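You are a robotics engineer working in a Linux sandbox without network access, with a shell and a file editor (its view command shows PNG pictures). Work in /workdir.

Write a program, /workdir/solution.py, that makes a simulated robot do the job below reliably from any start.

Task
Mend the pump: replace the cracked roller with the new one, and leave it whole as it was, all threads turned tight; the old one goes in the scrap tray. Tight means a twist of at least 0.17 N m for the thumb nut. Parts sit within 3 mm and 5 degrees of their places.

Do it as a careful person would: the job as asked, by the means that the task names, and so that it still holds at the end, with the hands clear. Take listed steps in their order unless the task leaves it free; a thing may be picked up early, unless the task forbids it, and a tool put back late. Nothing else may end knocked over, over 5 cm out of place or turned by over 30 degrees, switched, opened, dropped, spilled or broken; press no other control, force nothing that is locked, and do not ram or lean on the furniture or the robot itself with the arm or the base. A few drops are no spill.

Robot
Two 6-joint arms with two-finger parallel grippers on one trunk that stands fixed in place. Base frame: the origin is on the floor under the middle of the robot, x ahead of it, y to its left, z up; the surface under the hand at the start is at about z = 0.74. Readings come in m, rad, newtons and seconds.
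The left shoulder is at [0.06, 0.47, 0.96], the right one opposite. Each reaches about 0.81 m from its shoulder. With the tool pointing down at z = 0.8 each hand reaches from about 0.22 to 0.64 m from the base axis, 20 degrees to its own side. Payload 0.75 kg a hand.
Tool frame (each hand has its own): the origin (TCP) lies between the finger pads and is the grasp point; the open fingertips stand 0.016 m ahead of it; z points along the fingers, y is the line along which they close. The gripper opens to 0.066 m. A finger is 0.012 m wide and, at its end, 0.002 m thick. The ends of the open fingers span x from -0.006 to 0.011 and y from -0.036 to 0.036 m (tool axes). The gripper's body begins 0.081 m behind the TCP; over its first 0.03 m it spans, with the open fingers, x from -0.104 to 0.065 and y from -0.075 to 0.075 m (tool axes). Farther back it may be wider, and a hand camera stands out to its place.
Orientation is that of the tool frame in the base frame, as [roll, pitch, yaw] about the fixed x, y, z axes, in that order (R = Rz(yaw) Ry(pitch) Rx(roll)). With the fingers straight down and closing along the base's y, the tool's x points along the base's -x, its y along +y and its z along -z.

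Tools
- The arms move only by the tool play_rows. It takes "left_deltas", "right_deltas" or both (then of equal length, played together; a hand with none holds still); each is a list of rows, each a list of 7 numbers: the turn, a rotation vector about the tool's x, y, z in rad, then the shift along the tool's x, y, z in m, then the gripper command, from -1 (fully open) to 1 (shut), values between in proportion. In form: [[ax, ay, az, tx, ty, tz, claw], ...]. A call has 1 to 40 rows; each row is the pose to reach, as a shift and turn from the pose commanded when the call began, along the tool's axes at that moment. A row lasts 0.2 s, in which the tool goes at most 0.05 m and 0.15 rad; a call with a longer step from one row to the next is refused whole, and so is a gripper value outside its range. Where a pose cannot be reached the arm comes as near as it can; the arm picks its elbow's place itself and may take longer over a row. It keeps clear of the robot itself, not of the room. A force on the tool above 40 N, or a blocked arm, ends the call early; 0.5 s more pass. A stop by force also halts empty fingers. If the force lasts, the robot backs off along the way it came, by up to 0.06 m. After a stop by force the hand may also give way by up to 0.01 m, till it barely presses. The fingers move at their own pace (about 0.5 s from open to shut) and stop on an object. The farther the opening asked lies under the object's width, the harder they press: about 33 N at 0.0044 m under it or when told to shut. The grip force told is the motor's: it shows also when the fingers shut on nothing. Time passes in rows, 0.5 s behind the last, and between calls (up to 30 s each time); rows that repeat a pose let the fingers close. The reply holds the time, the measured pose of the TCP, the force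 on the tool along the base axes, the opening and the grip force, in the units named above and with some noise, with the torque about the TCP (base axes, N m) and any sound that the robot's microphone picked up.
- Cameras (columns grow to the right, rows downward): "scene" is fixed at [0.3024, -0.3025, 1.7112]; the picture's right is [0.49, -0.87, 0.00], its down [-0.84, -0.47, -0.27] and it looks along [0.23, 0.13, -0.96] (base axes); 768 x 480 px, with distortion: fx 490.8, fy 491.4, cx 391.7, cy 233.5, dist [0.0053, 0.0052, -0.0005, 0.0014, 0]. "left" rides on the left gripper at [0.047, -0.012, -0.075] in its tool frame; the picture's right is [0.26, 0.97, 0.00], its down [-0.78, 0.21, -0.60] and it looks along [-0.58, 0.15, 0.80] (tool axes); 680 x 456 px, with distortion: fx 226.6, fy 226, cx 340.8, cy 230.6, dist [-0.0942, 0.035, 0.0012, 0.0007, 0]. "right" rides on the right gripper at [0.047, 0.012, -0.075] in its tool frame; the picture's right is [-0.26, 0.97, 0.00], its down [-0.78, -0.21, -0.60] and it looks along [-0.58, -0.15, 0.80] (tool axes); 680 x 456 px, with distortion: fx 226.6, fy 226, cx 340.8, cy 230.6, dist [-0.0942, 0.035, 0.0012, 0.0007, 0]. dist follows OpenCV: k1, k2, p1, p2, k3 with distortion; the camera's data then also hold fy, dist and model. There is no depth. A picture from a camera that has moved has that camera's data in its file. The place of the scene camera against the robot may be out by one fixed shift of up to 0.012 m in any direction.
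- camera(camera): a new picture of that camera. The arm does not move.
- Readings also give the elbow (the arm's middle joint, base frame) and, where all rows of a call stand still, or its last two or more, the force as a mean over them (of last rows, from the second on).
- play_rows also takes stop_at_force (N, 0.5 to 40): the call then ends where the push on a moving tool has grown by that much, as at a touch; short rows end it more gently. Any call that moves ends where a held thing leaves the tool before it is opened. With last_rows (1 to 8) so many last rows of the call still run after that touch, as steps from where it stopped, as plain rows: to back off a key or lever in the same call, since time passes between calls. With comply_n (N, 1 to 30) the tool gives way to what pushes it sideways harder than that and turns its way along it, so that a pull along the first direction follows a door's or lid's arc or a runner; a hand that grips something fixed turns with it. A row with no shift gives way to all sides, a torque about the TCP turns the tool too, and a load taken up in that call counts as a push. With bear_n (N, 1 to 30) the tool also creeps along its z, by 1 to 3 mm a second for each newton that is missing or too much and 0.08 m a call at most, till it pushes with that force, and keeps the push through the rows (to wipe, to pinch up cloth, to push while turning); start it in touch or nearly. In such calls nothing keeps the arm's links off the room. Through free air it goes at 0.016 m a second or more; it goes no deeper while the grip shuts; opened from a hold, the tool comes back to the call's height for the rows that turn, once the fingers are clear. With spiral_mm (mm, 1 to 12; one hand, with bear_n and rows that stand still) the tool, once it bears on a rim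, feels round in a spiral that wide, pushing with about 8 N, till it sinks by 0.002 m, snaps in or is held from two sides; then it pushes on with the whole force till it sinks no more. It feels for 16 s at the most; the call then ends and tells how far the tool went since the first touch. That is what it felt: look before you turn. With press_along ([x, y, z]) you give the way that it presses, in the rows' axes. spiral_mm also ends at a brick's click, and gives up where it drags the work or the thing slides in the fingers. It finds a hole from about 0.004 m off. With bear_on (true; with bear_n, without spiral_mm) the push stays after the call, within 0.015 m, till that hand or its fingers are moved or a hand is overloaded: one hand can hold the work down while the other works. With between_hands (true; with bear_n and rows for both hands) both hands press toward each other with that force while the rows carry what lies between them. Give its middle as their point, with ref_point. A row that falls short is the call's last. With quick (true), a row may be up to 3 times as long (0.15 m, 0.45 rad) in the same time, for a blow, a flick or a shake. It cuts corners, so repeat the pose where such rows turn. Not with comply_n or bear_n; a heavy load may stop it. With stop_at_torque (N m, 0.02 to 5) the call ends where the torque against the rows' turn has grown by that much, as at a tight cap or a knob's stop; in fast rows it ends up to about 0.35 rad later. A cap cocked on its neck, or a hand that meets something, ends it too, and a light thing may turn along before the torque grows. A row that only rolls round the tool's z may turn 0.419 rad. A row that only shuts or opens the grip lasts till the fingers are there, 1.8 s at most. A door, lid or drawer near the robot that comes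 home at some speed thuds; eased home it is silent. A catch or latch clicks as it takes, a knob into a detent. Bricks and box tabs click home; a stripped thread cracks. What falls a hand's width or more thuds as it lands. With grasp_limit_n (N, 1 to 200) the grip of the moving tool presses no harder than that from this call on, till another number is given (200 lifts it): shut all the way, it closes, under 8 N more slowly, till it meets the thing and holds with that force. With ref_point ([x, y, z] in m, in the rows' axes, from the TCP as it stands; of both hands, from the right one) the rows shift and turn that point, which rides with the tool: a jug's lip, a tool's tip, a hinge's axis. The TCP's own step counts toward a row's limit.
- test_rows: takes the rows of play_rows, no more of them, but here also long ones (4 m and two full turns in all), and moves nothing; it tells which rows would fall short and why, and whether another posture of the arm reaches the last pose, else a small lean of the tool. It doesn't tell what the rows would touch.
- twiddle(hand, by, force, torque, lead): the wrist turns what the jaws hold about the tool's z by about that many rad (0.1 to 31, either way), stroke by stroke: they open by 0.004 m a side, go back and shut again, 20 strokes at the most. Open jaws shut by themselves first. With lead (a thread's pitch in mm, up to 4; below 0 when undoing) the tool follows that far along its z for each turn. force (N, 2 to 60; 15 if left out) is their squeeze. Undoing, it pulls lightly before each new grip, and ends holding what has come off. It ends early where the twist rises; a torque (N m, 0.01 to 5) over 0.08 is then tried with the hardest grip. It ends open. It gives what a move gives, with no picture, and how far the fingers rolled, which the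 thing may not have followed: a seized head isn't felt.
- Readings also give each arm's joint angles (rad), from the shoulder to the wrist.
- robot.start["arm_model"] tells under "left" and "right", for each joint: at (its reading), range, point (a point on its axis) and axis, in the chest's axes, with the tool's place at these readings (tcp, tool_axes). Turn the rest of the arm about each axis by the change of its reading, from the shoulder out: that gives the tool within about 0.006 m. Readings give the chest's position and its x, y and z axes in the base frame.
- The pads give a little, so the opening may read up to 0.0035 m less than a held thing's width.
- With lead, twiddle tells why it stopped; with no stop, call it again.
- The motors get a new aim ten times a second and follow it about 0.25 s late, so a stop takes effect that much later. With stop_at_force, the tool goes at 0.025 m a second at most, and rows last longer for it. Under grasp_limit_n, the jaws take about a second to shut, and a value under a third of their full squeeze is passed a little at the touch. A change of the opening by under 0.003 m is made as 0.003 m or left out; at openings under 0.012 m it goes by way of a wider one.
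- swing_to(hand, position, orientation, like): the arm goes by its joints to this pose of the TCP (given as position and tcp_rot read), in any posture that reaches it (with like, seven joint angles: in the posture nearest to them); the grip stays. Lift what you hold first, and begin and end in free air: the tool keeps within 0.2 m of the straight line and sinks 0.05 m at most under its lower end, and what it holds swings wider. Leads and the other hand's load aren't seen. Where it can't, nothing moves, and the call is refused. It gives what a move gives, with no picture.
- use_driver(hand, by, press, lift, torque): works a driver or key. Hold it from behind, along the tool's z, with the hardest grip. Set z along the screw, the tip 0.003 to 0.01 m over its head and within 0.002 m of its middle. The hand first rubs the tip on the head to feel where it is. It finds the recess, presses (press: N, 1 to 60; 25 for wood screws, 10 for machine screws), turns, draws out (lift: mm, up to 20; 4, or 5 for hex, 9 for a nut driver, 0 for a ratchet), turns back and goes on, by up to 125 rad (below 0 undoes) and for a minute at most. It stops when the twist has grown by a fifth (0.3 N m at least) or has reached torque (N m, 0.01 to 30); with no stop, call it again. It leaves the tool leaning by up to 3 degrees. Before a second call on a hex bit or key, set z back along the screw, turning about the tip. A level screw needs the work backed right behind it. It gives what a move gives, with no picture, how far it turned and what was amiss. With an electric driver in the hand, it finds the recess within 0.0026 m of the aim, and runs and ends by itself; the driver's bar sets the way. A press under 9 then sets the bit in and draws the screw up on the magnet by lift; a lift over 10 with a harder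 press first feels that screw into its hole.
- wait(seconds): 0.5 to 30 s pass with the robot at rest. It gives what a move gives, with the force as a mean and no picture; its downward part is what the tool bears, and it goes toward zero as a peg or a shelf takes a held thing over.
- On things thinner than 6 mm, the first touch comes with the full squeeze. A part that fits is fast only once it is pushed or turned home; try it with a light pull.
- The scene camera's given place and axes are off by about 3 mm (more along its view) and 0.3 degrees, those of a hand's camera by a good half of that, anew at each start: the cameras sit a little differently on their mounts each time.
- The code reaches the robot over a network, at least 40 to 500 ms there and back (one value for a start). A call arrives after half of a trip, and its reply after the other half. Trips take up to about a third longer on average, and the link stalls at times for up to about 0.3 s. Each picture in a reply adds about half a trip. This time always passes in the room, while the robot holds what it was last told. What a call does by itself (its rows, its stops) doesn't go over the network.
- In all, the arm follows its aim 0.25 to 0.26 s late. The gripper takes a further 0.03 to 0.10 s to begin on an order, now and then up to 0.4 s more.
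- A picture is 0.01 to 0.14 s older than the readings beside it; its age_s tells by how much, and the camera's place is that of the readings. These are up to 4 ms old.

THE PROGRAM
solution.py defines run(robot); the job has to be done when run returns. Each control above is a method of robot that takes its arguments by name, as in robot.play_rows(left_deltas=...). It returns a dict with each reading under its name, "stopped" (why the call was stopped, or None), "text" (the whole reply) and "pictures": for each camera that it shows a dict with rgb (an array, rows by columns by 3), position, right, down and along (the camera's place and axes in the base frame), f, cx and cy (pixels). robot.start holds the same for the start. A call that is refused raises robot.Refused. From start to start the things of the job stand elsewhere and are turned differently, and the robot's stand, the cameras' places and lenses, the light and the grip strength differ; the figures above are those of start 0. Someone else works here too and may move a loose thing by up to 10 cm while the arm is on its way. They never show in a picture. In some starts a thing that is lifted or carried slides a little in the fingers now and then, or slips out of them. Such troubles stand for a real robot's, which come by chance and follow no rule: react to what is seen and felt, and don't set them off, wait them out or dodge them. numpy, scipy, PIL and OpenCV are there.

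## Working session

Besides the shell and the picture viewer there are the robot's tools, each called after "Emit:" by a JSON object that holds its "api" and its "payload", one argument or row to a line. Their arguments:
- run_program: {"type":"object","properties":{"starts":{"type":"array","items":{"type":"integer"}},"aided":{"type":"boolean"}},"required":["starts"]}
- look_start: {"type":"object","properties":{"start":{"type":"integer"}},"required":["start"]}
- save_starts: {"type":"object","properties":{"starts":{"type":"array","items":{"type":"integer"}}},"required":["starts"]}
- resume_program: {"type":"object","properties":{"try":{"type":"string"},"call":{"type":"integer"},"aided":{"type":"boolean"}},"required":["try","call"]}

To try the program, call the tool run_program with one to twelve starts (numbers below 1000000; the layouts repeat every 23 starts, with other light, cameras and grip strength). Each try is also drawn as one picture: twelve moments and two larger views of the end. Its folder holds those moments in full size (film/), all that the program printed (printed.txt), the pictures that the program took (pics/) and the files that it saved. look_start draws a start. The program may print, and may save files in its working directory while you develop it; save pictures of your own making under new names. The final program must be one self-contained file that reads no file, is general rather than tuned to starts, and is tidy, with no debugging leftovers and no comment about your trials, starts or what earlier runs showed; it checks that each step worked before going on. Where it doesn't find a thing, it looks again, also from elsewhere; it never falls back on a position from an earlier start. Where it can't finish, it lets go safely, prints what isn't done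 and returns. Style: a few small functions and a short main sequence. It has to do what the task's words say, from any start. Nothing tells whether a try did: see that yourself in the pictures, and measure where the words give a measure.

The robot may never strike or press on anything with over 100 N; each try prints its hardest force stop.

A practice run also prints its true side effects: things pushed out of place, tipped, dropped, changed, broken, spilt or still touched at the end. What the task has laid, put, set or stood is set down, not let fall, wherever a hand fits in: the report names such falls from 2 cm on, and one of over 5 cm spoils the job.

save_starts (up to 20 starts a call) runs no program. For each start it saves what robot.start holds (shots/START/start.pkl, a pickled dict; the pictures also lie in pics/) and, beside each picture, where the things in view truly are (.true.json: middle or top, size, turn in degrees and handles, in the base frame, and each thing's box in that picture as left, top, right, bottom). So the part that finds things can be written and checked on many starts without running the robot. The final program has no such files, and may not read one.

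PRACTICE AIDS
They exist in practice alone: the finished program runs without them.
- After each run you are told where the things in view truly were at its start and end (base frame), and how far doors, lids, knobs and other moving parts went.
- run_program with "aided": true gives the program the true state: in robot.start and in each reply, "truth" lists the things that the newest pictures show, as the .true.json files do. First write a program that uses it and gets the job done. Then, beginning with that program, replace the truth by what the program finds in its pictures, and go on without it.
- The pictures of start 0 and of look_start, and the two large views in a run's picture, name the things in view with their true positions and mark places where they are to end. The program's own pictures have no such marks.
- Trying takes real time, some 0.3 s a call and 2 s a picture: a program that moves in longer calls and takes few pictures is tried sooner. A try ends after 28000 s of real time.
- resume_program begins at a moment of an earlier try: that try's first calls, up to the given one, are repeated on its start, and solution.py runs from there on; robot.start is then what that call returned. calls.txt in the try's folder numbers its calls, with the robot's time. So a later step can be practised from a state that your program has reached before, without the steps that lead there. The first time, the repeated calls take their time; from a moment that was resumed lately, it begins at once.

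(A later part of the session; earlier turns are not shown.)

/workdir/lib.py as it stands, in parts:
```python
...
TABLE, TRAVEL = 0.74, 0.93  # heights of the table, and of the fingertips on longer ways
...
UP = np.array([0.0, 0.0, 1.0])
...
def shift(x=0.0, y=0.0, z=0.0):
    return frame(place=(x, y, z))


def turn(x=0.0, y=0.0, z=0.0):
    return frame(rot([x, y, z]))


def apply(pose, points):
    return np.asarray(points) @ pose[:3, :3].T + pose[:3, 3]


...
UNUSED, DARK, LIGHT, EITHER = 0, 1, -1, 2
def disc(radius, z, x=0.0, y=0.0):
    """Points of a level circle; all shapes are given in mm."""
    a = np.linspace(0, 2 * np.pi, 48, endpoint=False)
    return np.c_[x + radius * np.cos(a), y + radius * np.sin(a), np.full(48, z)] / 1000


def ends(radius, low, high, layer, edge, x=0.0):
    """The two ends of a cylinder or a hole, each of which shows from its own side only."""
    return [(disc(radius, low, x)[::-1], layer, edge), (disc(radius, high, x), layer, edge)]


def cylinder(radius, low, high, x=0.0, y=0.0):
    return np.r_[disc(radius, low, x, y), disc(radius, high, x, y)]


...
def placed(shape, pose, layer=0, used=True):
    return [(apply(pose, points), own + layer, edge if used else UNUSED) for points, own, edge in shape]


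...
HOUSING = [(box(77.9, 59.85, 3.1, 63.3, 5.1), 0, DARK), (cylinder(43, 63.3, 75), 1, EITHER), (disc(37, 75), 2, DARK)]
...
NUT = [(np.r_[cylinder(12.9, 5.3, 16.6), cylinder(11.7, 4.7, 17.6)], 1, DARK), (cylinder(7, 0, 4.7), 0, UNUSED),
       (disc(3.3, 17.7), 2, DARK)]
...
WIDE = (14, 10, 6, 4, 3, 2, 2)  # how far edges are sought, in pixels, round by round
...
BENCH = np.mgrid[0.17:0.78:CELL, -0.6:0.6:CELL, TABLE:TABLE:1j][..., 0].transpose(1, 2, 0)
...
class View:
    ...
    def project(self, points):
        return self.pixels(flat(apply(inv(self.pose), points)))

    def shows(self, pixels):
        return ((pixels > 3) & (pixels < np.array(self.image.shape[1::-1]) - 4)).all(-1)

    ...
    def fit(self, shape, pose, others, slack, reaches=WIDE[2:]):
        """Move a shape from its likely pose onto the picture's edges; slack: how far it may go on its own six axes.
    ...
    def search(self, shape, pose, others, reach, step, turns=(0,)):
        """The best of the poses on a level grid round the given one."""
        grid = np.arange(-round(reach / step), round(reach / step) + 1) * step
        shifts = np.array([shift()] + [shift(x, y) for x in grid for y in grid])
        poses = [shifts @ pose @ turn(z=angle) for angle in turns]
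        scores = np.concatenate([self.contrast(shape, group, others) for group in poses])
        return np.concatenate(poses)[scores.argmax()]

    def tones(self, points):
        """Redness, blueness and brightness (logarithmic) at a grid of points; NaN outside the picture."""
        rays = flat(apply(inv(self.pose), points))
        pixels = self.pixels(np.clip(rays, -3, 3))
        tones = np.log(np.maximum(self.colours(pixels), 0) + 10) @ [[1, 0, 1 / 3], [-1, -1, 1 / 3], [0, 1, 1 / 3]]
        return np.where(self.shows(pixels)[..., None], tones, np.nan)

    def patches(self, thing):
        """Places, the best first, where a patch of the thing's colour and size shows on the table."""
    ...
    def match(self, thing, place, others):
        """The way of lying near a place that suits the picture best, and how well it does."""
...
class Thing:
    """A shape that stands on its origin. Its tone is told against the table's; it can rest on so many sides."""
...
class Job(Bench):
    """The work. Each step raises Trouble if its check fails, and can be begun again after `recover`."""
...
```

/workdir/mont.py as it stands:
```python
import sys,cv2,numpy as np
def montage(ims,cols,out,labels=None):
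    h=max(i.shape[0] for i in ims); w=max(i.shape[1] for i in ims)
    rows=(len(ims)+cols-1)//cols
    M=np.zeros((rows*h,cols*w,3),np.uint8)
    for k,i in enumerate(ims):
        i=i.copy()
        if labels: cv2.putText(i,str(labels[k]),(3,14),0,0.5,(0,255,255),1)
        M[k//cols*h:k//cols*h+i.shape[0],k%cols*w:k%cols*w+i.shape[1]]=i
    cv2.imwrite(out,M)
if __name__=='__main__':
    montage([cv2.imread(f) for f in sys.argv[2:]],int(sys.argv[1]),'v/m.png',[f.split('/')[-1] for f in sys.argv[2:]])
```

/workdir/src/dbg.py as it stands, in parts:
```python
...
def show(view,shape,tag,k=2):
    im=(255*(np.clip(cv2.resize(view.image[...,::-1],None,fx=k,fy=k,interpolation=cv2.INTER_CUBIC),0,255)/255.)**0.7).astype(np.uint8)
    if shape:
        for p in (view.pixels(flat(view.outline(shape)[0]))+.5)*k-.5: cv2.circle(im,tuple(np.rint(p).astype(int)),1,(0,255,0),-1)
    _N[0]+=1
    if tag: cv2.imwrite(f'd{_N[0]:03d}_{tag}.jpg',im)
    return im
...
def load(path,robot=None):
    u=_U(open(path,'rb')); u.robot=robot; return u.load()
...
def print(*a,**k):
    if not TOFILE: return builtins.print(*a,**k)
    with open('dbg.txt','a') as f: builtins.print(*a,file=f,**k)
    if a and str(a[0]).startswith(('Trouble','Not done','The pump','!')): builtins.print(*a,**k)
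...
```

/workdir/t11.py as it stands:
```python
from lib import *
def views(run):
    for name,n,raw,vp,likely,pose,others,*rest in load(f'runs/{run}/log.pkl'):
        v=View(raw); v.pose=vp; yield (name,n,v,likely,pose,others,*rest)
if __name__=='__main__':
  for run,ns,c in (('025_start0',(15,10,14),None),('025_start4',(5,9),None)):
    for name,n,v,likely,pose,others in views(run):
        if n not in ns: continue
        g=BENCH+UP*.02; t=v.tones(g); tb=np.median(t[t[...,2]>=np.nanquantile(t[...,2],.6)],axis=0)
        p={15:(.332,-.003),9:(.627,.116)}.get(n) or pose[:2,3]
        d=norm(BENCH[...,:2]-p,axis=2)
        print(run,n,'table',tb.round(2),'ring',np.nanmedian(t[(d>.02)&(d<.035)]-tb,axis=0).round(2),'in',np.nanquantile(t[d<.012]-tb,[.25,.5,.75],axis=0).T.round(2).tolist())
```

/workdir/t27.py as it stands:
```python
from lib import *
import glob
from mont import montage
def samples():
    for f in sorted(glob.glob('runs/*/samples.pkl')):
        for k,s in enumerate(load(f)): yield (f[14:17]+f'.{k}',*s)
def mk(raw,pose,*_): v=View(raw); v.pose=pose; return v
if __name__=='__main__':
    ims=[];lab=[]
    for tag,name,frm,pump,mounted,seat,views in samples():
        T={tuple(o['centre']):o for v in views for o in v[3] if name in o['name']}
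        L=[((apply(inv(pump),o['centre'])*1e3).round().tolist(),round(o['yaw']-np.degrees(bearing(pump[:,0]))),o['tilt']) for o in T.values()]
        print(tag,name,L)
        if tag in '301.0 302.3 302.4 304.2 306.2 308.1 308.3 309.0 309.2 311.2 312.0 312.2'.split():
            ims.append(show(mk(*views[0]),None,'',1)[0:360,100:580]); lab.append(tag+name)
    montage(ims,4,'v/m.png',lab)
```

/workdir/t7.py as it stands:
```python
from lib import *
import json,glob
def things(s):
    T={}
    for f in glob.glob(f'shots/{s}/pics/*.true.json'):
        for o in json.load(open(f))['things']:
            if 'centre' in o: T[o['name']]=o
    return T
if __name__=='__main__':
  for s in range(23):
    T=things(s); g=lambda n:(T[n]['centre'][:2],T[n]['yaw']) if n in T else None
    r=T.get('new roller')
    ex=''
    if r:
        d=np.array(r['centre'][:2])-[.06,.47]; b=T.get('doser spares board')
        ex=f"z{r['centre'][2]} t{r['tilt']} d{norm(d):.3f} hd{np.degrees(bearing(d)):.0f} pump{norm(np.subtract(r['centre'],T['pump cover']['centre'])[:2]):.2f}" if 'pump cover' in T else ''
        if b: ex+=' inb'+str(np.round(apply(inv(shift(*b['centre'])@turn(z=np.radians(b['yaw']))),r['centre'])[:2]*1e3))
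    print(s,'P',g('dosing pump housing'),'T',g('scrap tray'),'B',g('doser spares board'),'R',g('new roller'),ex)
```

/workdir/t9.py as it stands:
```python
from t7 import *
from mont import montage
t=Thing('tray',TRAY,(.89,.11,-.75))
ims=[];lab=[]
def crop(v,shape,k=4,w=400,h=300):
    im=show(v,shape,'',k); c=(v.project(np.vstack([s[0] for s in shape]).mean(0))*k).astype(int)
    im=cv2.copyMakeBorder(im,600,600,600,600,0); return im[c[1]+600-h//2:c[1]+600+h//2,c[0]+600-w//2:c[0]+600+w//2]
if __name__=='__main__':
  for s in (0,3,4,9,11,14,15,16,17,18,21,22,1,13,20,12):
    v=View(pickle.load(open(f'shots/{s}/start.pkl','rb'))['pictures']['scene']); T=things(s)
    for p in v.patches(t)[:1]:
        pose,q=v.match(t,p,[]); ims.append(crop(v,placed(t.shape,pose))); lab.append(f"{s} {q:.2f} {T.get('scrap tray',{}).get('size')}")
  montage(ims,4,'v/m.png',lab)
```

View /workdir/v/m.png

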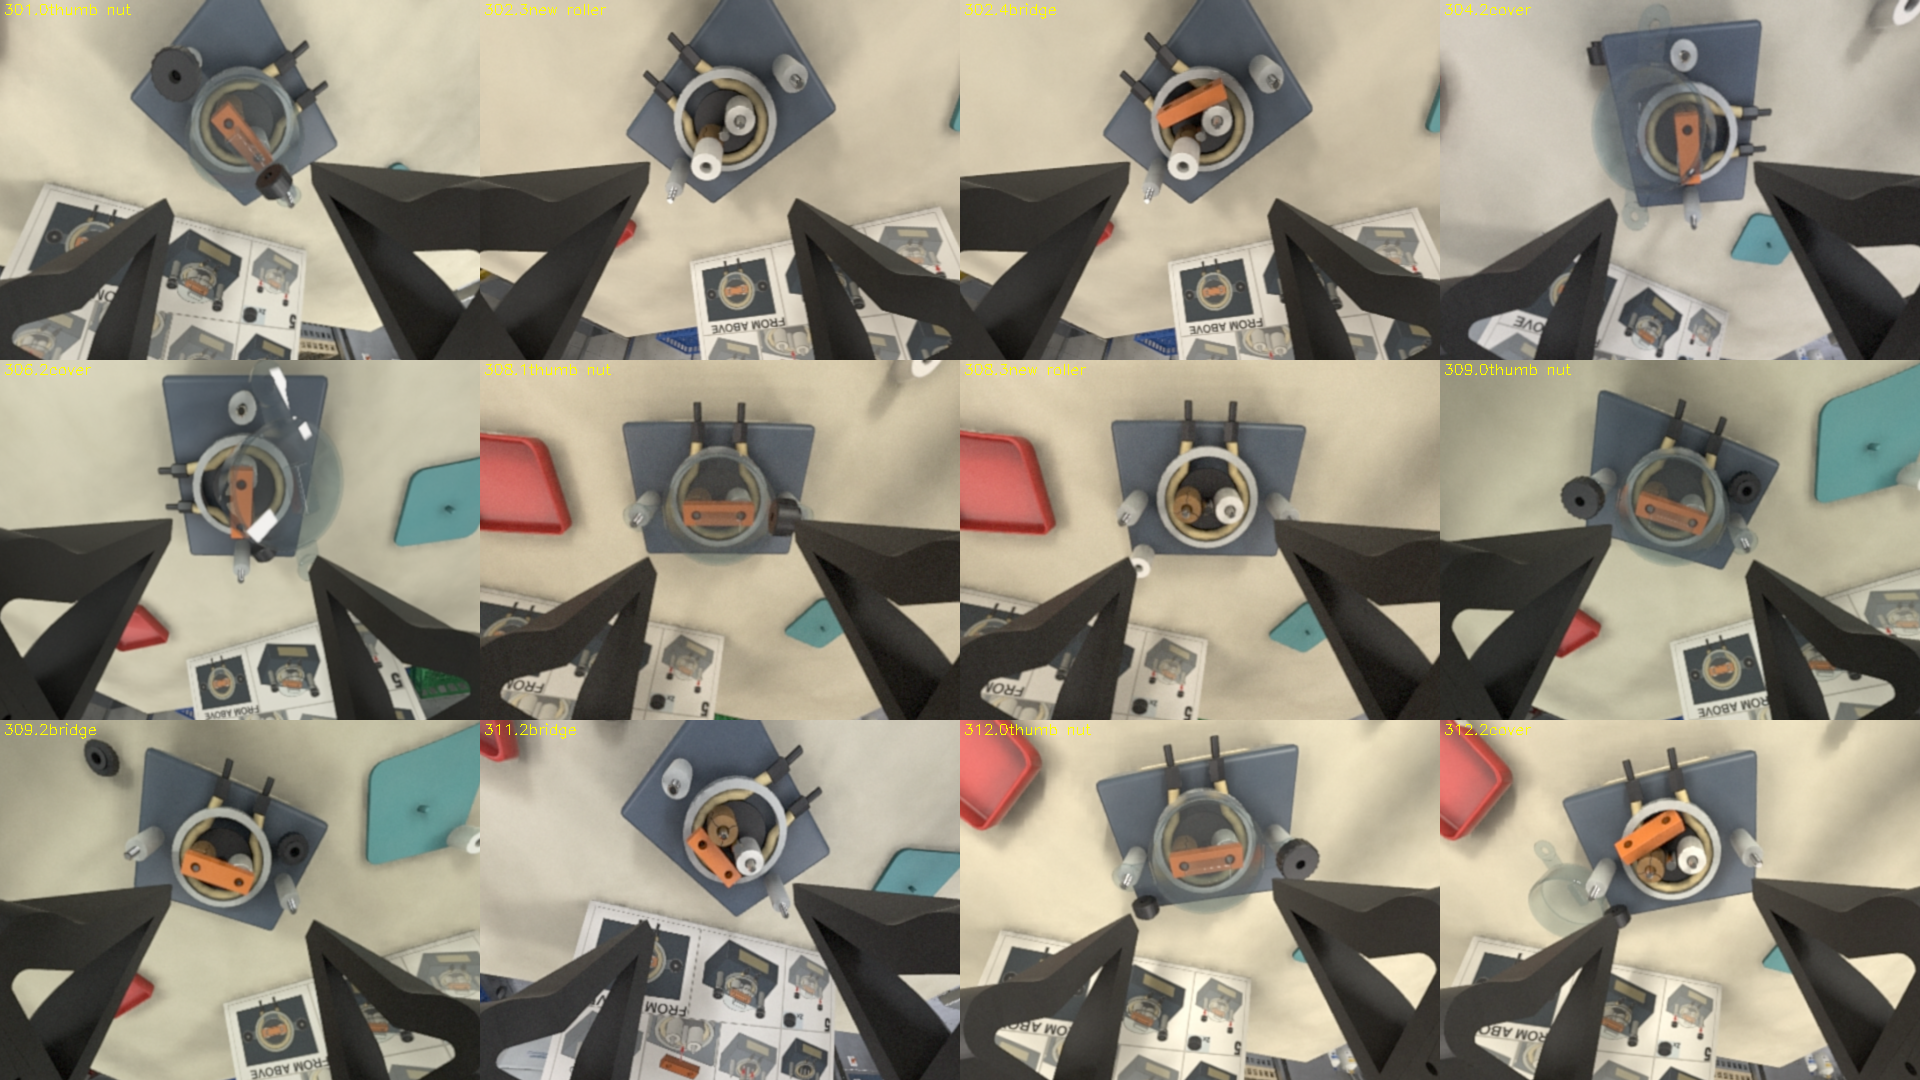

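```bash
cd /workdir && nproc && cat > t28.py <<'EOF'
from t27 import *
import time,sys
from multiprocessing import Pool
class R: Refused=Exception; start=pickle.load(open('shots/0/start.pkl','rb'))
job=Job(R); P={p.name:p for p in job.things}
def table_tone(v):
    t=v.tones(BENCH); return np.median(t[t[...,2]>=np.nanquantile(t[...,2],.6)],axis=0)
def work(s):
    tag,name,frm,pump,mounted,seat,views=s; part=P[name]; t0=time.process_time()
    V=[mk(*v) for v in views[:3]]; H=[v[2] for v in views[:3]]
    v=V[0]; others=H[0]
    starts=[pump@seat]
    if name=='cover':
        for a in np.arange(-.75,.8,.25):
            rest=shift(z=.105)@turn(x=a)@shift(z=-.026)
            starts.append(v.search(placed(part.shape,rest),pump,others,.05,.0025,np.linspace(-.4,.4,13))@rest)
    else:
      for z in (.0633,.085,.111):
        for rest in part.rests:
            starts.append(v.search(placed(part.shape,rest),pump@shift(z=z),[],.075,.0025,np.arange(0,np.pi,.005/part.radius) if not(part.play and abs(rest[2,2])>.9) else [0])@rest)
    res=[]
    for p in starts:
        qs=[]
        for k,(w,o) in enumerate(zip(V+V,H+H)):
            p,q,_=w.fit(part.shape,p,o,[.006]*3+[.15]*3 if k<3 else [.001]*3+[.03]*3,WIDE[1:] if k<3 else WIDE[3:]); qs.append(q)
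        pts=apply(p,part.shape[0][0]*.7+.3*part.shape[0][0].mean(0))[None]
        al=np.exp(-np.square((v.tones(pts)-table_tone(v)-part.tone)/part.spread).sum(2)/2)
        res.append((np.mean(qs[3:]),np.nanmean(al),p))
    f=lambda r:f"{r[0]:.2f}/{r[1]:.2f}{(apply(inv(pump)@r[2],UP*part.height/2)*1e3).round().astype(int).tolist()}t{np.degrees(np.arccos(r[2][2,2])):.0f}"
    T={tuple(o['centre']):o for v in views for o in v[3] if name in o['name']}
    L=[((apply(inv(pump),o['centre'])*1e3).round().astype(int).tolist(),o['tilt']) for o in T.values()]
    return f"{tag} {name} {L} {time.process_time()-t0:.0f}s\n      seat {f(res[0])} | "+'  '.join(f(r) for r in sorted(res[1:],key=lambda r:-r[0])[:4])
if __name__=='__main__':
    S=list(samples())
    with Pool(4) as p:
        for l in p.imap(work,S): print(l,flush=True)
EOF
OMP_NUM_THREADS=1 OPENBLAS_NUM_THREADS=1 python t28.py
```

```text
2
300.0 thumb nut [([64, 5, 126], 0), ([-59, 3, 120], 0)] 6s
      seat 0.67/0.81[61, 0, 126]t1 | 0.67/0.81[61, 0, 126]t0  0.67/0.80[61, 0, 130]t178  0.39/0.81[62, 0, 130]t76  0.39/0.83[60, 2, 128]t99
300.1 thumb nut [([63, 4, 126], 0), ([-60, 5, 126], 0)] 6s
      seat 0.67/0.66[-61, 0, 126]t0 | 0.67/0.82[61, 0, 130]t176  0.64/0.82[61, 0, 126]t2  0.40/0.85[60, 2, 129]t97  0.35/0.83[63, -1, 128]t79
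300.2 cracked roller [([180, -138, 14], 0)] 4s
      seat 0.26/0.00[-16, 1, 77]t9 | 0.95/0.00[17, 0, 80]t0  0.73/0.00[16, 4, 87]t2  0.47/0.03[13, 10, 123]t8  0.43/0.03[22, -4, 72]t100
300.3 new roller [([-16, 5, 80], 0)] 4s
      seat 0.60/0.68[-17, 0, 81]t1 | 0.90/0.65[17, 0, 81]t0  0.48/0.64[12, 11, 124]t11  0.42/0.30[-22, 8, 93]t94  0.41/0.51[19, -7, 76]t94
301.0 thumb nut [([20, 18, 124], 90), ([-74, 14, 120], 0)] 7s
      seat 0.05/0.01[64, 0, 129]t1 | 0.65/0.50[31, 1, 121]t97  0.57/0.49[35, 2, 122]t85  0.44/0.48[36, 1, 121]t176  0.35/0.48[34, 1, 118]t6
301.1 thumb nut [([20, 18, 124], 90), ([-74, 14, 126], 0)] 7s
      seat 0.74/0.94[-61, 0, 126]t1 | 0.63/0.45[31, 1, 122]t96  0.59/0.43[34, 2, 122]t87  0.50/0.45[37, 1, 120]t173  0.39/0.45[36, 1, 117]t9
301.2 cover [([-219, 131, 26], 156)] 14s
      seat 0.26/0.00[0, -7, 89]t19 | 0.27/0.18[-2, -14, 100]t46  0.27/0.07[6, 3, 103]t53  0.26/0.08[1, -11, 97]t38  0.25/0.00[2, -5, 96]t16
302.0 thumb nut [([-62, -4, 120], 0), ([60, -5, 126], 0)] 7s
      seat 0.67/0.61[62, 0, 126]t2 | 0.67/0.61[62, 0, 129]t177  0.66/0.61[62, 0, 125]t2  0.55/0.63[61, -1, 126]t91  0.46/0.62[64, 1, 126]t84
302.1 thumb nut [([-68, -2, 126], 0), ([54, -3, 126], 0)] 5s
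      seat 0.93/0.96[-62, 0, 126]t1 | 0.67/0.62[62, 0, 126]t2  0.67/0.63[62, 1, 130]t178  0.56/0.64[61, 0, 126]t92  0.48/0.64[64, 1, 127]t84
302.2 cracked roller [([10, -3, 80], 0)] 4s
      seat 0.80/0.52[17, 0, 79]t1 | 0.93/0.00[-17, -1, 83]t2  0.91/0.00[-16, 0, 80]t1  0.41/0.14[-17, 14, 74]t105  0.39/0.06[-34, -14, 133]t4
302.3 new roller [([11, -2, 108], 0)] 3s
      seat 0.68/0.46[17, -1, 81]t0 | 0.99/0.70[17, 0, 109]t1  0.88/0.56[-17, 0, 80]t1  0.74/0.72[14, -3, 114]t2  0.38/0.63[23, 7, 97]t100
302.4 bridge [([-16, -23, 83], 86)] 15s
      seat 0.42/0.00[-1, 0, 101]t8 | 0.72/0.63[-10, -24, 90]t93  0.62/0.67[-2, -24, 84]t101  0.35/0.00[9, 19, 120]t93  0.34/0.42[-9, -21, 69]t7
303.0 thumb nut [([66, 2, 126], 0), ([-57, -3, 120], 0)] 5s
      seat 0.63/0.78[63, -1, 124]t1 | 0.67/0.78[64, -1, 127]t177  0.61/0.78[63, -1, 123]t2  0.55/0.82[62, -1, 125]t92  0.40/0.80[65, -1, 125]t84
303.1 thumb nut [([66, 2, 126], 0), ([-57, -3, 126], 0)] 5s
      seat 0.85/0.87[-60, 0, 126]t1 | 0.65/0.79[64, -1, 127]t176  0.58/0.79[64, -1, 123]t2  0.56/0.83[62, -1, 124]t92  0.42/0.83[66, -2, 124]t88
303.2 cover [([3, 0, 101], 0)] 11s
      seat 0.30/0.01[-1, -6, 101]t8 | 0.33/0.02[3, -8, 92]t10  0.32/0.02[2, 1, 106]t51  0.30/0.00[-1, -9, 91]t13  0.24/0.00[5, -5, 104]t30
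304.0 thumb nut [([55, -10, 126], 0), ([-67, -9, 120], 0)] 5s
      seat 0.92/0.72[63, 1, 125]t2 | 1.00/0.72[63, 1, 129]t177  0.91/0.72[63, 1, 125]t2  0.78/0.75[63, 0, 125]t91  0.58/0.76[67, 0, 124]t91
304.1 thumb nut [([49, -10, 126], 0), ([-73, -10, 126], 0)] 6s
      seat 0.87/0.92[-67, 0, 126]t1 | 0.97/0.68[58, 0, 128]t177  0.89/0.68[58, 0, 124]t3  0.77/0.72[57, 0, 125]t90  0.56/0.71[61, 1, 124]t89
304.2 cover [([-31, -38, 107], 31)] 12s
      seat 0.29/0.00[7, 3, 92]t9 | 0.30/0.11[-6, -18, 106]t41  0.29/0.06[-3, -19, 100]t50  0.28/0.00[0, -10, 97]t26  0.27/0.05[-2, -16, 95]t21
305.0 thumb nut [] 5s
      seat 0.07/0.10[60, 2, 126]t1 | 0.96/0.49[39, 4, 124]t94  0.91/0.47[43, 3, 124]t87  0.78/0.49[42, 3, 125]t175  0.62/0.49[42, 2, 120]t4
305.1 thumb nut [] 5s
      seat 0.91/0.92[-61, 0, 126]t1 | 0.92/0.46[39, 4, 123]t94  0.92/0.44[43, 3, 124]t89  0.78/0.48[44, 3, 123]t174  0.61/0.47[41, 3, 122]t2
305.2 cracked roller [] 3s
      seat 0.40/0.01[-15, -8, 84]t4 | 0.85/0.00[16, 0, 81]t1  0.40/0.04[-2, -1, 126]t14  0.35/0.00[8, 5, 94]t3  0.34/0.00[20, 2, 73]t107
305.3 new roller [([-13, -94, 11], 90)] 3s
      seat 0.31/0.01[-15, 5, 82]t11 | 0.87/0.60[16, 0, 81]t1  0.44/0.49[10, 2, 91]t13  0.39/0.59[5, 3, 124]t13  0.33/0.02[15, -21, 119]t92
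306.0 thumb nut [] 5s
      seat 0.50/0.77[49, -8, 117]t4 | 0.91/0.77[44, -9, 122]t94  0.88/0.78[47, -7, 123]t88  0.56/0.77[50, -8, 121]t176  0.46/0.78[48, -8, 119]t6
306.1 thumb nut [] 5s
      seat 0.09/0.41[-63, 4, 124]t9 | 0.92/0.78[44, -9, 122]t94  0.85/0.78[47, -7, 122]t87  0.61/0.78[50, -8, 121]t176  0.53/0.79[47, -8, 120]t5
306.2 cover [] 13s
      seat 0.28/0.00[10, 1, 87]t10 | 0.30/0.05[1, 6, 105]t39  0.30/0.05[1, 6, 106]t39  0.27/0.02[-2, 21, 99]t52  0.25/0.03[6, 6, 105]t15
307.0 thumb nut [([-56, -9, 120], 0), ([66, -9, 126], 0)] 6s
      seat 0.96/0.79[61, 0, 126]t2 | 0.67/0.49[-62, 1, 123]t176  0.63/0.46[-58, -3, 125]t99  0.60/0.49[-62, 1, 119]t3  0.26/0.79[69, 21, 99]t87
307.1 thumb nut [([-58, -11, 126], 0), ([64, -9, 126], 0)] 6s
      seat 0.95/0.82[-61, -1, 127]t1 | 0.63/0.59[62, 0, 125]t3  0.57/0.62[64, 2, 123]t85  0.48/0.62[68, 4, 123]t95  0.35/0.62[68, 7, 123]t172
307.2 cover [([3, -10, 101], 0)] 12s
      seat 0.43/0.01[-6, 7, 88]t1 | 0.43/0.04[-5, 4, 100]t13  0.37/0.02[1, -1, 101]t2  0.35/0.07[2, -3, 101]t35  0.31/0.08[1, -2, 103]t27
308.0 thumb nut [([-56, -4, 120], 0), ([10, -467, -731], 180)] 6s
      seat 0.20/0.09[60, -3, 121]t2 | 0.67/0.46[-62, 1, 122]t179  0.64/0.46[-62, 1, 119]t1  0.24/0.27[64, 39, 75]t95  0.21/0.26[63, 34, 76]t85
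308.1 thumb nut [([-42, -12, 124], 90)] 5s
      seat 0.15/0.42[-58, -3, 124]t2 | 0.22/0.55[-53, 2, 94]t4  0.20/0.28[58, 39, 75]t97  0.20/0.28[58, 34, 76]t84  0.20/0.30[55, 24, 97]t90
308.2 cracked roller [([21, -5, 80], 0)] 3s
      seat 0.88/0.68[17, 0, 80]t1 | 0.61/0.00[-17, -2, 82]t1  0.57/0.00[-17, -5, 88]t3  0.34/0.03[-22, -6, 96]t88  0.33/0.02[-22, 11, 75]t83
308.3 new roller [([67, 52, 77], 0)] 3s
      seat 0.85/0.00[17, -1, 81]t1 | 0.58/0.53[-17, -1, 81]t1  0.39/0.54[-17, -6, 91]t3  0.33/0.36[-21, -3, 92]t91  0.32/0.48[-22, 10, 75]t82
308.4 bridge [([4, -5, 100], 0)] 15s
      seat 0.90/0.44[0, -1, 101]t1 | 0.90/0.44[-1, -1, 102]t3  0.67/0.50[0, -2, 104]t74  0.60/0.52[0, -2, 112]t5  0.56/0.43[0, 14, 76]t89
309.0 thumb nut [([45, 24, 72], 180), ([-70, -5, 120], 0)] 5s
      seat 0.04/0.06[65, 0, 128]t2 | 1.00/0.81[-61, -1, 119]t1  0.98/0.81[-61, -1, 124]t180  0.67/0.82[54, 32, 69]t6  0.53/0.80[-61, 0, 125]t74
309.1 thumb nut [([45, 24, 72], 180), ([-142, 35, 9], 180)] 5s
      seat 0.26/0.15[-57, 4, 121]t7 | 0.67/0.84[53, 32, 69]t6  0.30/0.80[40, 35, 122]t174  0.29/0.33[59, -38, 70]t178  0.28/0.41[45, -24, 92]t96
309.2 bridge [([-11, -5, 100], 0)] 15s
      seat 0.89/0.48[-1, 1, 101]t1 | 0.90/0.48[-1, 1, 101]t1  0.90/0.48[-1, 2, 102]t0  0.52/0.51[3, -11, 75]t96  0.51/0.55[11, -14, 71]t4
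311.0 thumb nut [([360, 167, 9], 180), ([-65, -5, 120], 0)] 5s
      seat 0.19/0.02[58, -5, 129]t1 | 0.77/0.86[-61, 0, 121]t2  0.31/0.40[40, -29, 92]t178  0.28/0.09[84, -14, 79]t85  0.26/0.42[37, -24, 94]t1
311.1 thumb nut [([360, 167, 9], 180), ([-133, -23, 9], 180)] 6s
      seat 0.17/0.44[-60, 3, 125]t5 | 0.34/0.39[-7, -21, 75]t88  0.33/0.38[-7, -21, 75]t88  0.29/0.22[-11, -26, 97]t100  0.28/0.51[-13, 31, 122]t174
311.2 bridge [([-5, -26, 80], 167)] 17s
      seat 0.33/0.10[-1, 2, 96]t13 | 0.89/0.75[0, -22, 80]t11  0.59/0.53[1, -25, 76]t105  0.58/0.46[3, -27, 73]t11  0.52/0.00[-15, -25, 122]t77
312.0 thumb nut [([-61, -1, 120], 0), ([68, 47, 76], 90)] 6s
      seat 0.15/0.22[53, -5, 124]t4 | 0.67/0.78[67, 47, 74]t96  0.67/0.78[67, 48, 74]t96  0.67/0.63[-61, 0, 120]t1  0.67/0.64[-61, 0, 124]t179
312.1 thumb nut [([68, 48, 76], 90)] 6s
      seat 0.07/0.06[-62, -2, 127]t1 | 0.45/0.72[66, 46, 77]t92  0.27/0.57[63, 30, 97]t84  0.26/0.57[62, 30, 97]t84  0.25/0.53[66, 37, 91]t179
312.2 cover [([132, 39, 26], 180)] 13s
      seat 0.30/0.09[-2, 6, 94]t9 | 0.42/0.10[3, 9, 97]t20  0.41/0.13[1, 9, 98]t22  0.36/0.11[-14, 7, 110]t50  0.34/0.08[2, 6, 100]t10
```

```bash
cd /workdir && cat > t29.py <<'EOF'
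from t27 import *
from t11 import views as lv
from t9 import crop
body=NUT[0]
N2=[body,(cylinder(7,0,4.7),0,UNUSED),*ends(3.3,0,17.7,2,DARK)]
N3=N2+[(disc(7,0)[::-1],2,EITHER)]
N4=[body,(cylinder(7,0,4.7),1,DARK),*ends(3.3,0,17.7,2,DARK)]
def both(v,place,others):
    out=''
    for sh in (NUT,N2,N4):
        t=Thing('n',sh,(0,0,0),4); R=t.rests; q=[]
        for r in R:
            t.rests=[r]; q.append(v.match(t,place,others)[1])
        out+=str(np.round(q,2))
    return out
ims=[]
for tag,name,frm,pump,mounted,seat,views in samples():
    if tag not in ('309.1','309.2','311.0','311.1','311.2','304.2'): continue
    T={tuple(o['centre']):o for v in views for o in v[3] if 'nut' in o['name'] and .74<o['centre'][2]<.76}
    for c,o in T.items():
        for w in views[:3]:
            v=mk(*w); px=v.project(np.array(c))
            if v.shows(px):
                print(tag,o['tilt'],round(norm(v.pose[:3,3]-c),2),both(v,[c[0],c[1],TABLE],w[2])); ims.append(crop(v,[(np.array([c]*3),0,0)],4,200,200))
for run in ('037_start230','037_start238','037_start240','037_start242','036_start130','036_start137','036_start122','037_start234'):
    for name,n,v,likely,pose,others,tr,pump in lv(run):
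        if name=='find thumb nut' and pose is not None:
            print(run,n,round(norm(v.pose[:3,3]-pose[:3,3]),2),both(v,[*pose[:2,3],TABLE],others)); ims.append(crop(v,[(np.array([pose[:3,3]+UP*.009]*3),0,0)],4,200,200))
montage(ims,9,'v/m.png')
EOF
python t29.py
```

```text
304.2 90 0.27 [0.28 0.46 0.22 0.46][0.28 0.46 0.28 0.46][0.28 0.47 0.28 0.27]
304.2 90 0.29 [0.26 0.41 0.45 0.44][0.26 0.41 0.31 0.44][0.26 0.6  0.31 0.48]
304.2 90 0.27 [0.55 0.6  0.7  0.64][0.55 0.6  0.62 0.64][0.55 0.79 0.62 0.58]
309.1 180 0.3 [0.84 0.49 1.   0.41][0.84 0.49 0.98 0.41][0.84 0.45 0.98 0.47]
309.1 180 0.34 [0.83 0.62 1.   0.65][0.83 0.62 0.98 0.65][0.83 0.74 1.   0.79]
309.1 180 0.3 [0.84 0.63 1.   0.48][0.84 0.63 1.   0.48][0.84 0.55 1.   0.57]
309.2 180 0.3 [0.84 0.4  1.   0.5 ][0.84 0.4  0.96 0.5 ][0.84 0.48 0.96 0.57]
309.2 180 0.33 [0.84 0.61 1.   0.66][0.84 0.61 0.92 0.66][0.83 0.77 0.91 0.86]
309.2 180 0.3 [0.87 0.56 1.   0.48][0.87 0.56 1.   0.48][0.87 0.65 1.   0.59]
311.0 180 0.51 [0. 0. 0. 0.][0. 0. 0. 0.][0. 0. 0. 0.]
311.0 180 0.52 [0. 0. 0. 0.][0. 0. 0. 0.][0. 0. 0. 0.]
311.0 180 0.57 [0. 0. 0. 0.][0. 0. 0. 0.][0. 0. 0. 0.]
311.1 180 0.52 [0. 0. 0. 0.][0. 0. 0. 0.][0. 0. 0. 0.]
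311.1 180 0.52 [0. 0. 0. 0.][0. 0. 0. 0.][0. 0. 0. 0.]
311.1 180 0.57 [0. 0. 0. 0.][0. 0. 0. 0.][0. 0. 0. 0.]
311.1 180 0.3 [0.84 0.55 1.   0.47][0.84 0.55 0.98 0.47][0.84 0.58 0.98 0.54]
311.1 180 0.27 [0.88 0.43 1.   0.43][0.88 0.43 0.95 0.43][0.88 0.54 0.95 0.64]
311.2 180 0.52 [0. 0. 0. 0.][0. 0. 0. 0.][0. 0. 0. 0.]
311.2 180 0.51 [0. 0. 0. 0.][0. 0. 0. 0.][0. 0. 0. 0.]
311.2 180 0.57 [0. 0. 0. 0.][0. 0. 0. 0.][0. 0. 0. 0.]
311.2 180 0.29 [0.84 0.48 1.   0.53][0.84 0.48 0.98 0.53][0.84 0.68 0.98 0.62]
311.2 180 0.26 [0.88 0.4  1.   0.43][0.88 0.4  0.95 0.43][0.88 0.43 0.95 0.53]
037_start230 87 0.29 [1.   0.42 1.   0.46][1.   0.42 0.92 0.46][1.   0.43 0.92 0.43]
037_start230 126 0.29 [1.   0.5  1.   0.54][1.   0.5  0.92 0.54][1.   0.61 0.92 0.64]
037_start238 90 0.29 [1.   0.43 1.   0.54][1.   0.43 0.97 0.54][1.   0.61 0.97 0.64]
037_start238 110 0.3 [1.   0.43 1.   0.39][1.   0.43 1.   0.39][1.   0.65 1.   0.43]
037_start240 70 0.29 [1.   0.5  1.   0.46][1.   0.5  0.94 0.46][1.   0.52 0.94 0.68]
037_start240 91 0.29 [1.   0.42 1.   0.42][1.   0.42 0.92 0.42][1.   0.57 0.92 0.5 ]
037_start242 112 0.29 [1.   0.5  1.   0.46][1.   0.5  0.92 0.46][1.   0.48 0.92 0.73]
037_start242 115 0.29 [1.   0.43 1.   0.43][1.   0.43 0.9  0.43][1.   0.41 0.9  0.44]
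037_start242 162 0.33 [1.   0.69 1.   0.56][1.   0.69 0.81 0.56][1.   0.79 0.8  0.75]
037_start242 167 0.29 [1.   0.42 1.   0.38][1.   0.42 0.92 0.38][1.   0.65 0.92 0.68]
036_start130 74 0.3 [1.   0.48 1.   0.43][1.   0.48 0.89 0.43][1.   0.57 0.89 0.71]
036_start130 94 0.3 [1.   0.48 1.   0.35][1.   0.48 0.89 0.35][1.   0.65 0.89 0.57]
036_start137 101 0.29 [1.   0.46 1.   0.5 ][1.   0.46 0.92 0.5 ][1.   0.7  0.92 0.59]
036_start137 145 0.29 [1.   0.52 1.   0.43][1.   0.52 0.91 0.43][1.   0.65 0.91 0.57]
036_start122 98 0.29 [1.   0.48 1.   0.48][1.   0.48 0.94 0.48][1.   0.39 0.94 0.67]
036_start122 136 0.29 [1.   0.54 1.   0.46][1.   0.54 0.92 0.46][1.   0.65 0.92 0.68]
037_start234 75 0.29 [1.   0.38 1.   0.42][1.   0.38 0.92 0.42][1.   0.61 0.92 0.59]
037_start234 96 0.29 [1.   0.38 1.   0.5 ][1.   0.38 0.94 0.5 ][1.   0.45 0.94 0.55]
```

View /workdir/v/m.png

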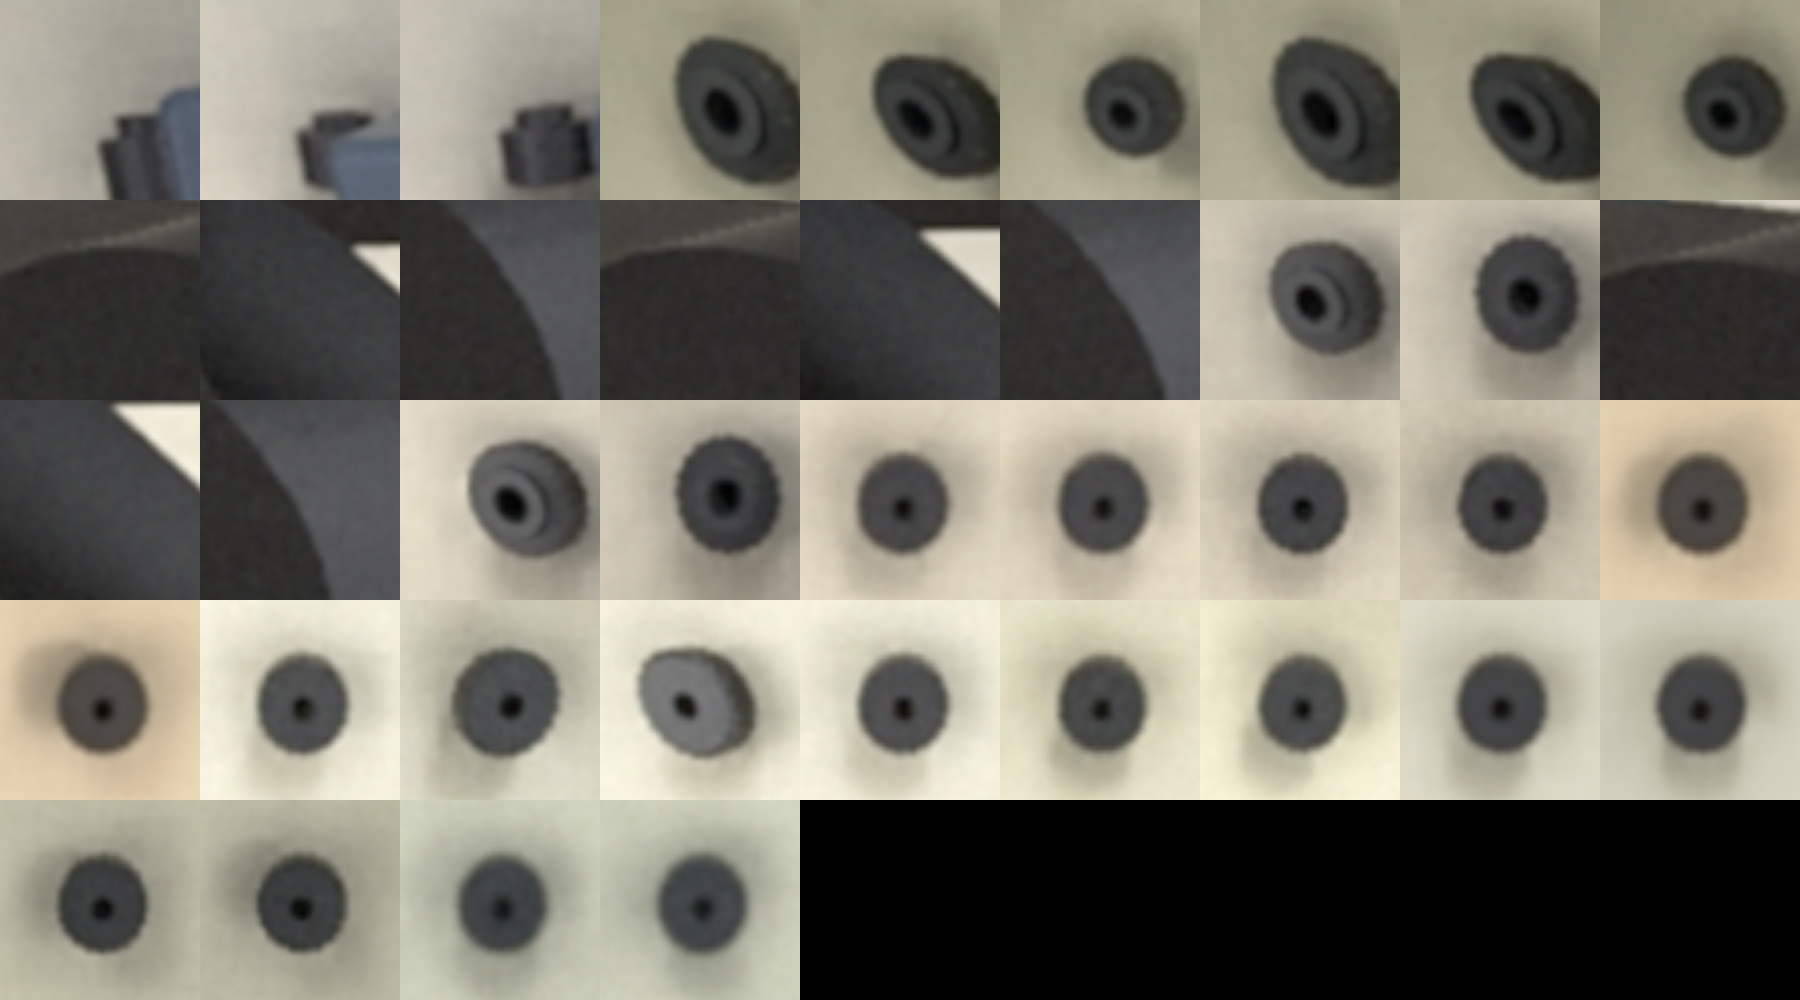

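```bash
cd /workdir && cat > t30.py <<'EOF'
from t11 import *
from mont import montage
t=Thing("pump", HOUSING, (-0.11, 0.22, -0.78)); ims=[]
for name,n,v,likely,pose,others,tr,pump in views('037_start232'):
    if name=='find pump':
        P=v.patches(t); print(n,v.f,[(p[:2].round(3),round(v.match(t,p,others)[1],2)) for p in P])
        if v.f>400 and len(ims)<2: ims.append(show(v,placed(HOUSING,pose),'',1))
montage(ims,2,'v/m.png')
EOF
python t30.py
```

```text
3 524.0 [(array([0.414, 0.336]), 0.14), (array([0.296, 0.488]), 0.14), (array([0.718, 0.598]), 0.3), (array([0.522, 0.008]), 0.23)]
4 226.6 [(array([ 0.574, -0.06 ]), 0.0), (array([0.718, 0.068]), 0.43)]
5 226.6 []
6 226.6 []
7 226.6 [(array([ 0.538, -0.076]), 0.67), (array([ 0.718, -0.144]), 0.36)]
8 226.6 [(array([ 0.554, -0.088]), 0.46), (array([0.718, 0.036]), 0.27)]
9 226.6 []
10 226.6 []
11 226.6 [(array([ 0.582, -0.074]), 0.69), (array([ 0.718, -0.212]), 0.36), (array([0.718, 0.062]), 0.3)]
12 226.6 [(array([ 0.566, -0.104]), 0.76), (array([ 0.718, -0.26 ]), 0.33)]
56 524.0 [(array([0.416, 0.338]), 0.14), (array([0.298, 0.49 ]), 0.17), (array([0.718, 0.598]), 0.31), (array([0.52, 0.01]), 0.24)]
57 226.6 [(array([ 0.564, -0.068]), 0.0), (array([0.55 , 0.598]), 0.31), (array([0.718, 0.048]), 0.37)]
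58 226.6 [(array([0.71 , 0.598]), 0.33)]
59 226.6 []
60 226.6 [(array([ 0.536, -0.074]), 0.92), (array([ 0.718, -0.224]), 0.38)]
63 524.0 [(array([0.416, 0.336]), 0.14), (array([0.298, 0.488]), 0.15), (array([0.52, 0.01]), 0.24), (array([0.718, 0.598]), 0.33)]
64 226.6 [(array([ 0.566, -0.076]), 0.0), (array([0.554, 0.598]), 0.28), (array([0.718, 0.042]), 0.46)]
65 226.6 [(array([0.716, 0.598]), 0.35)]
66 226.6 [(array([ 0.536, -0.074]), 0.94), (array([ 0.718, -0.226]), 0.35)]
```

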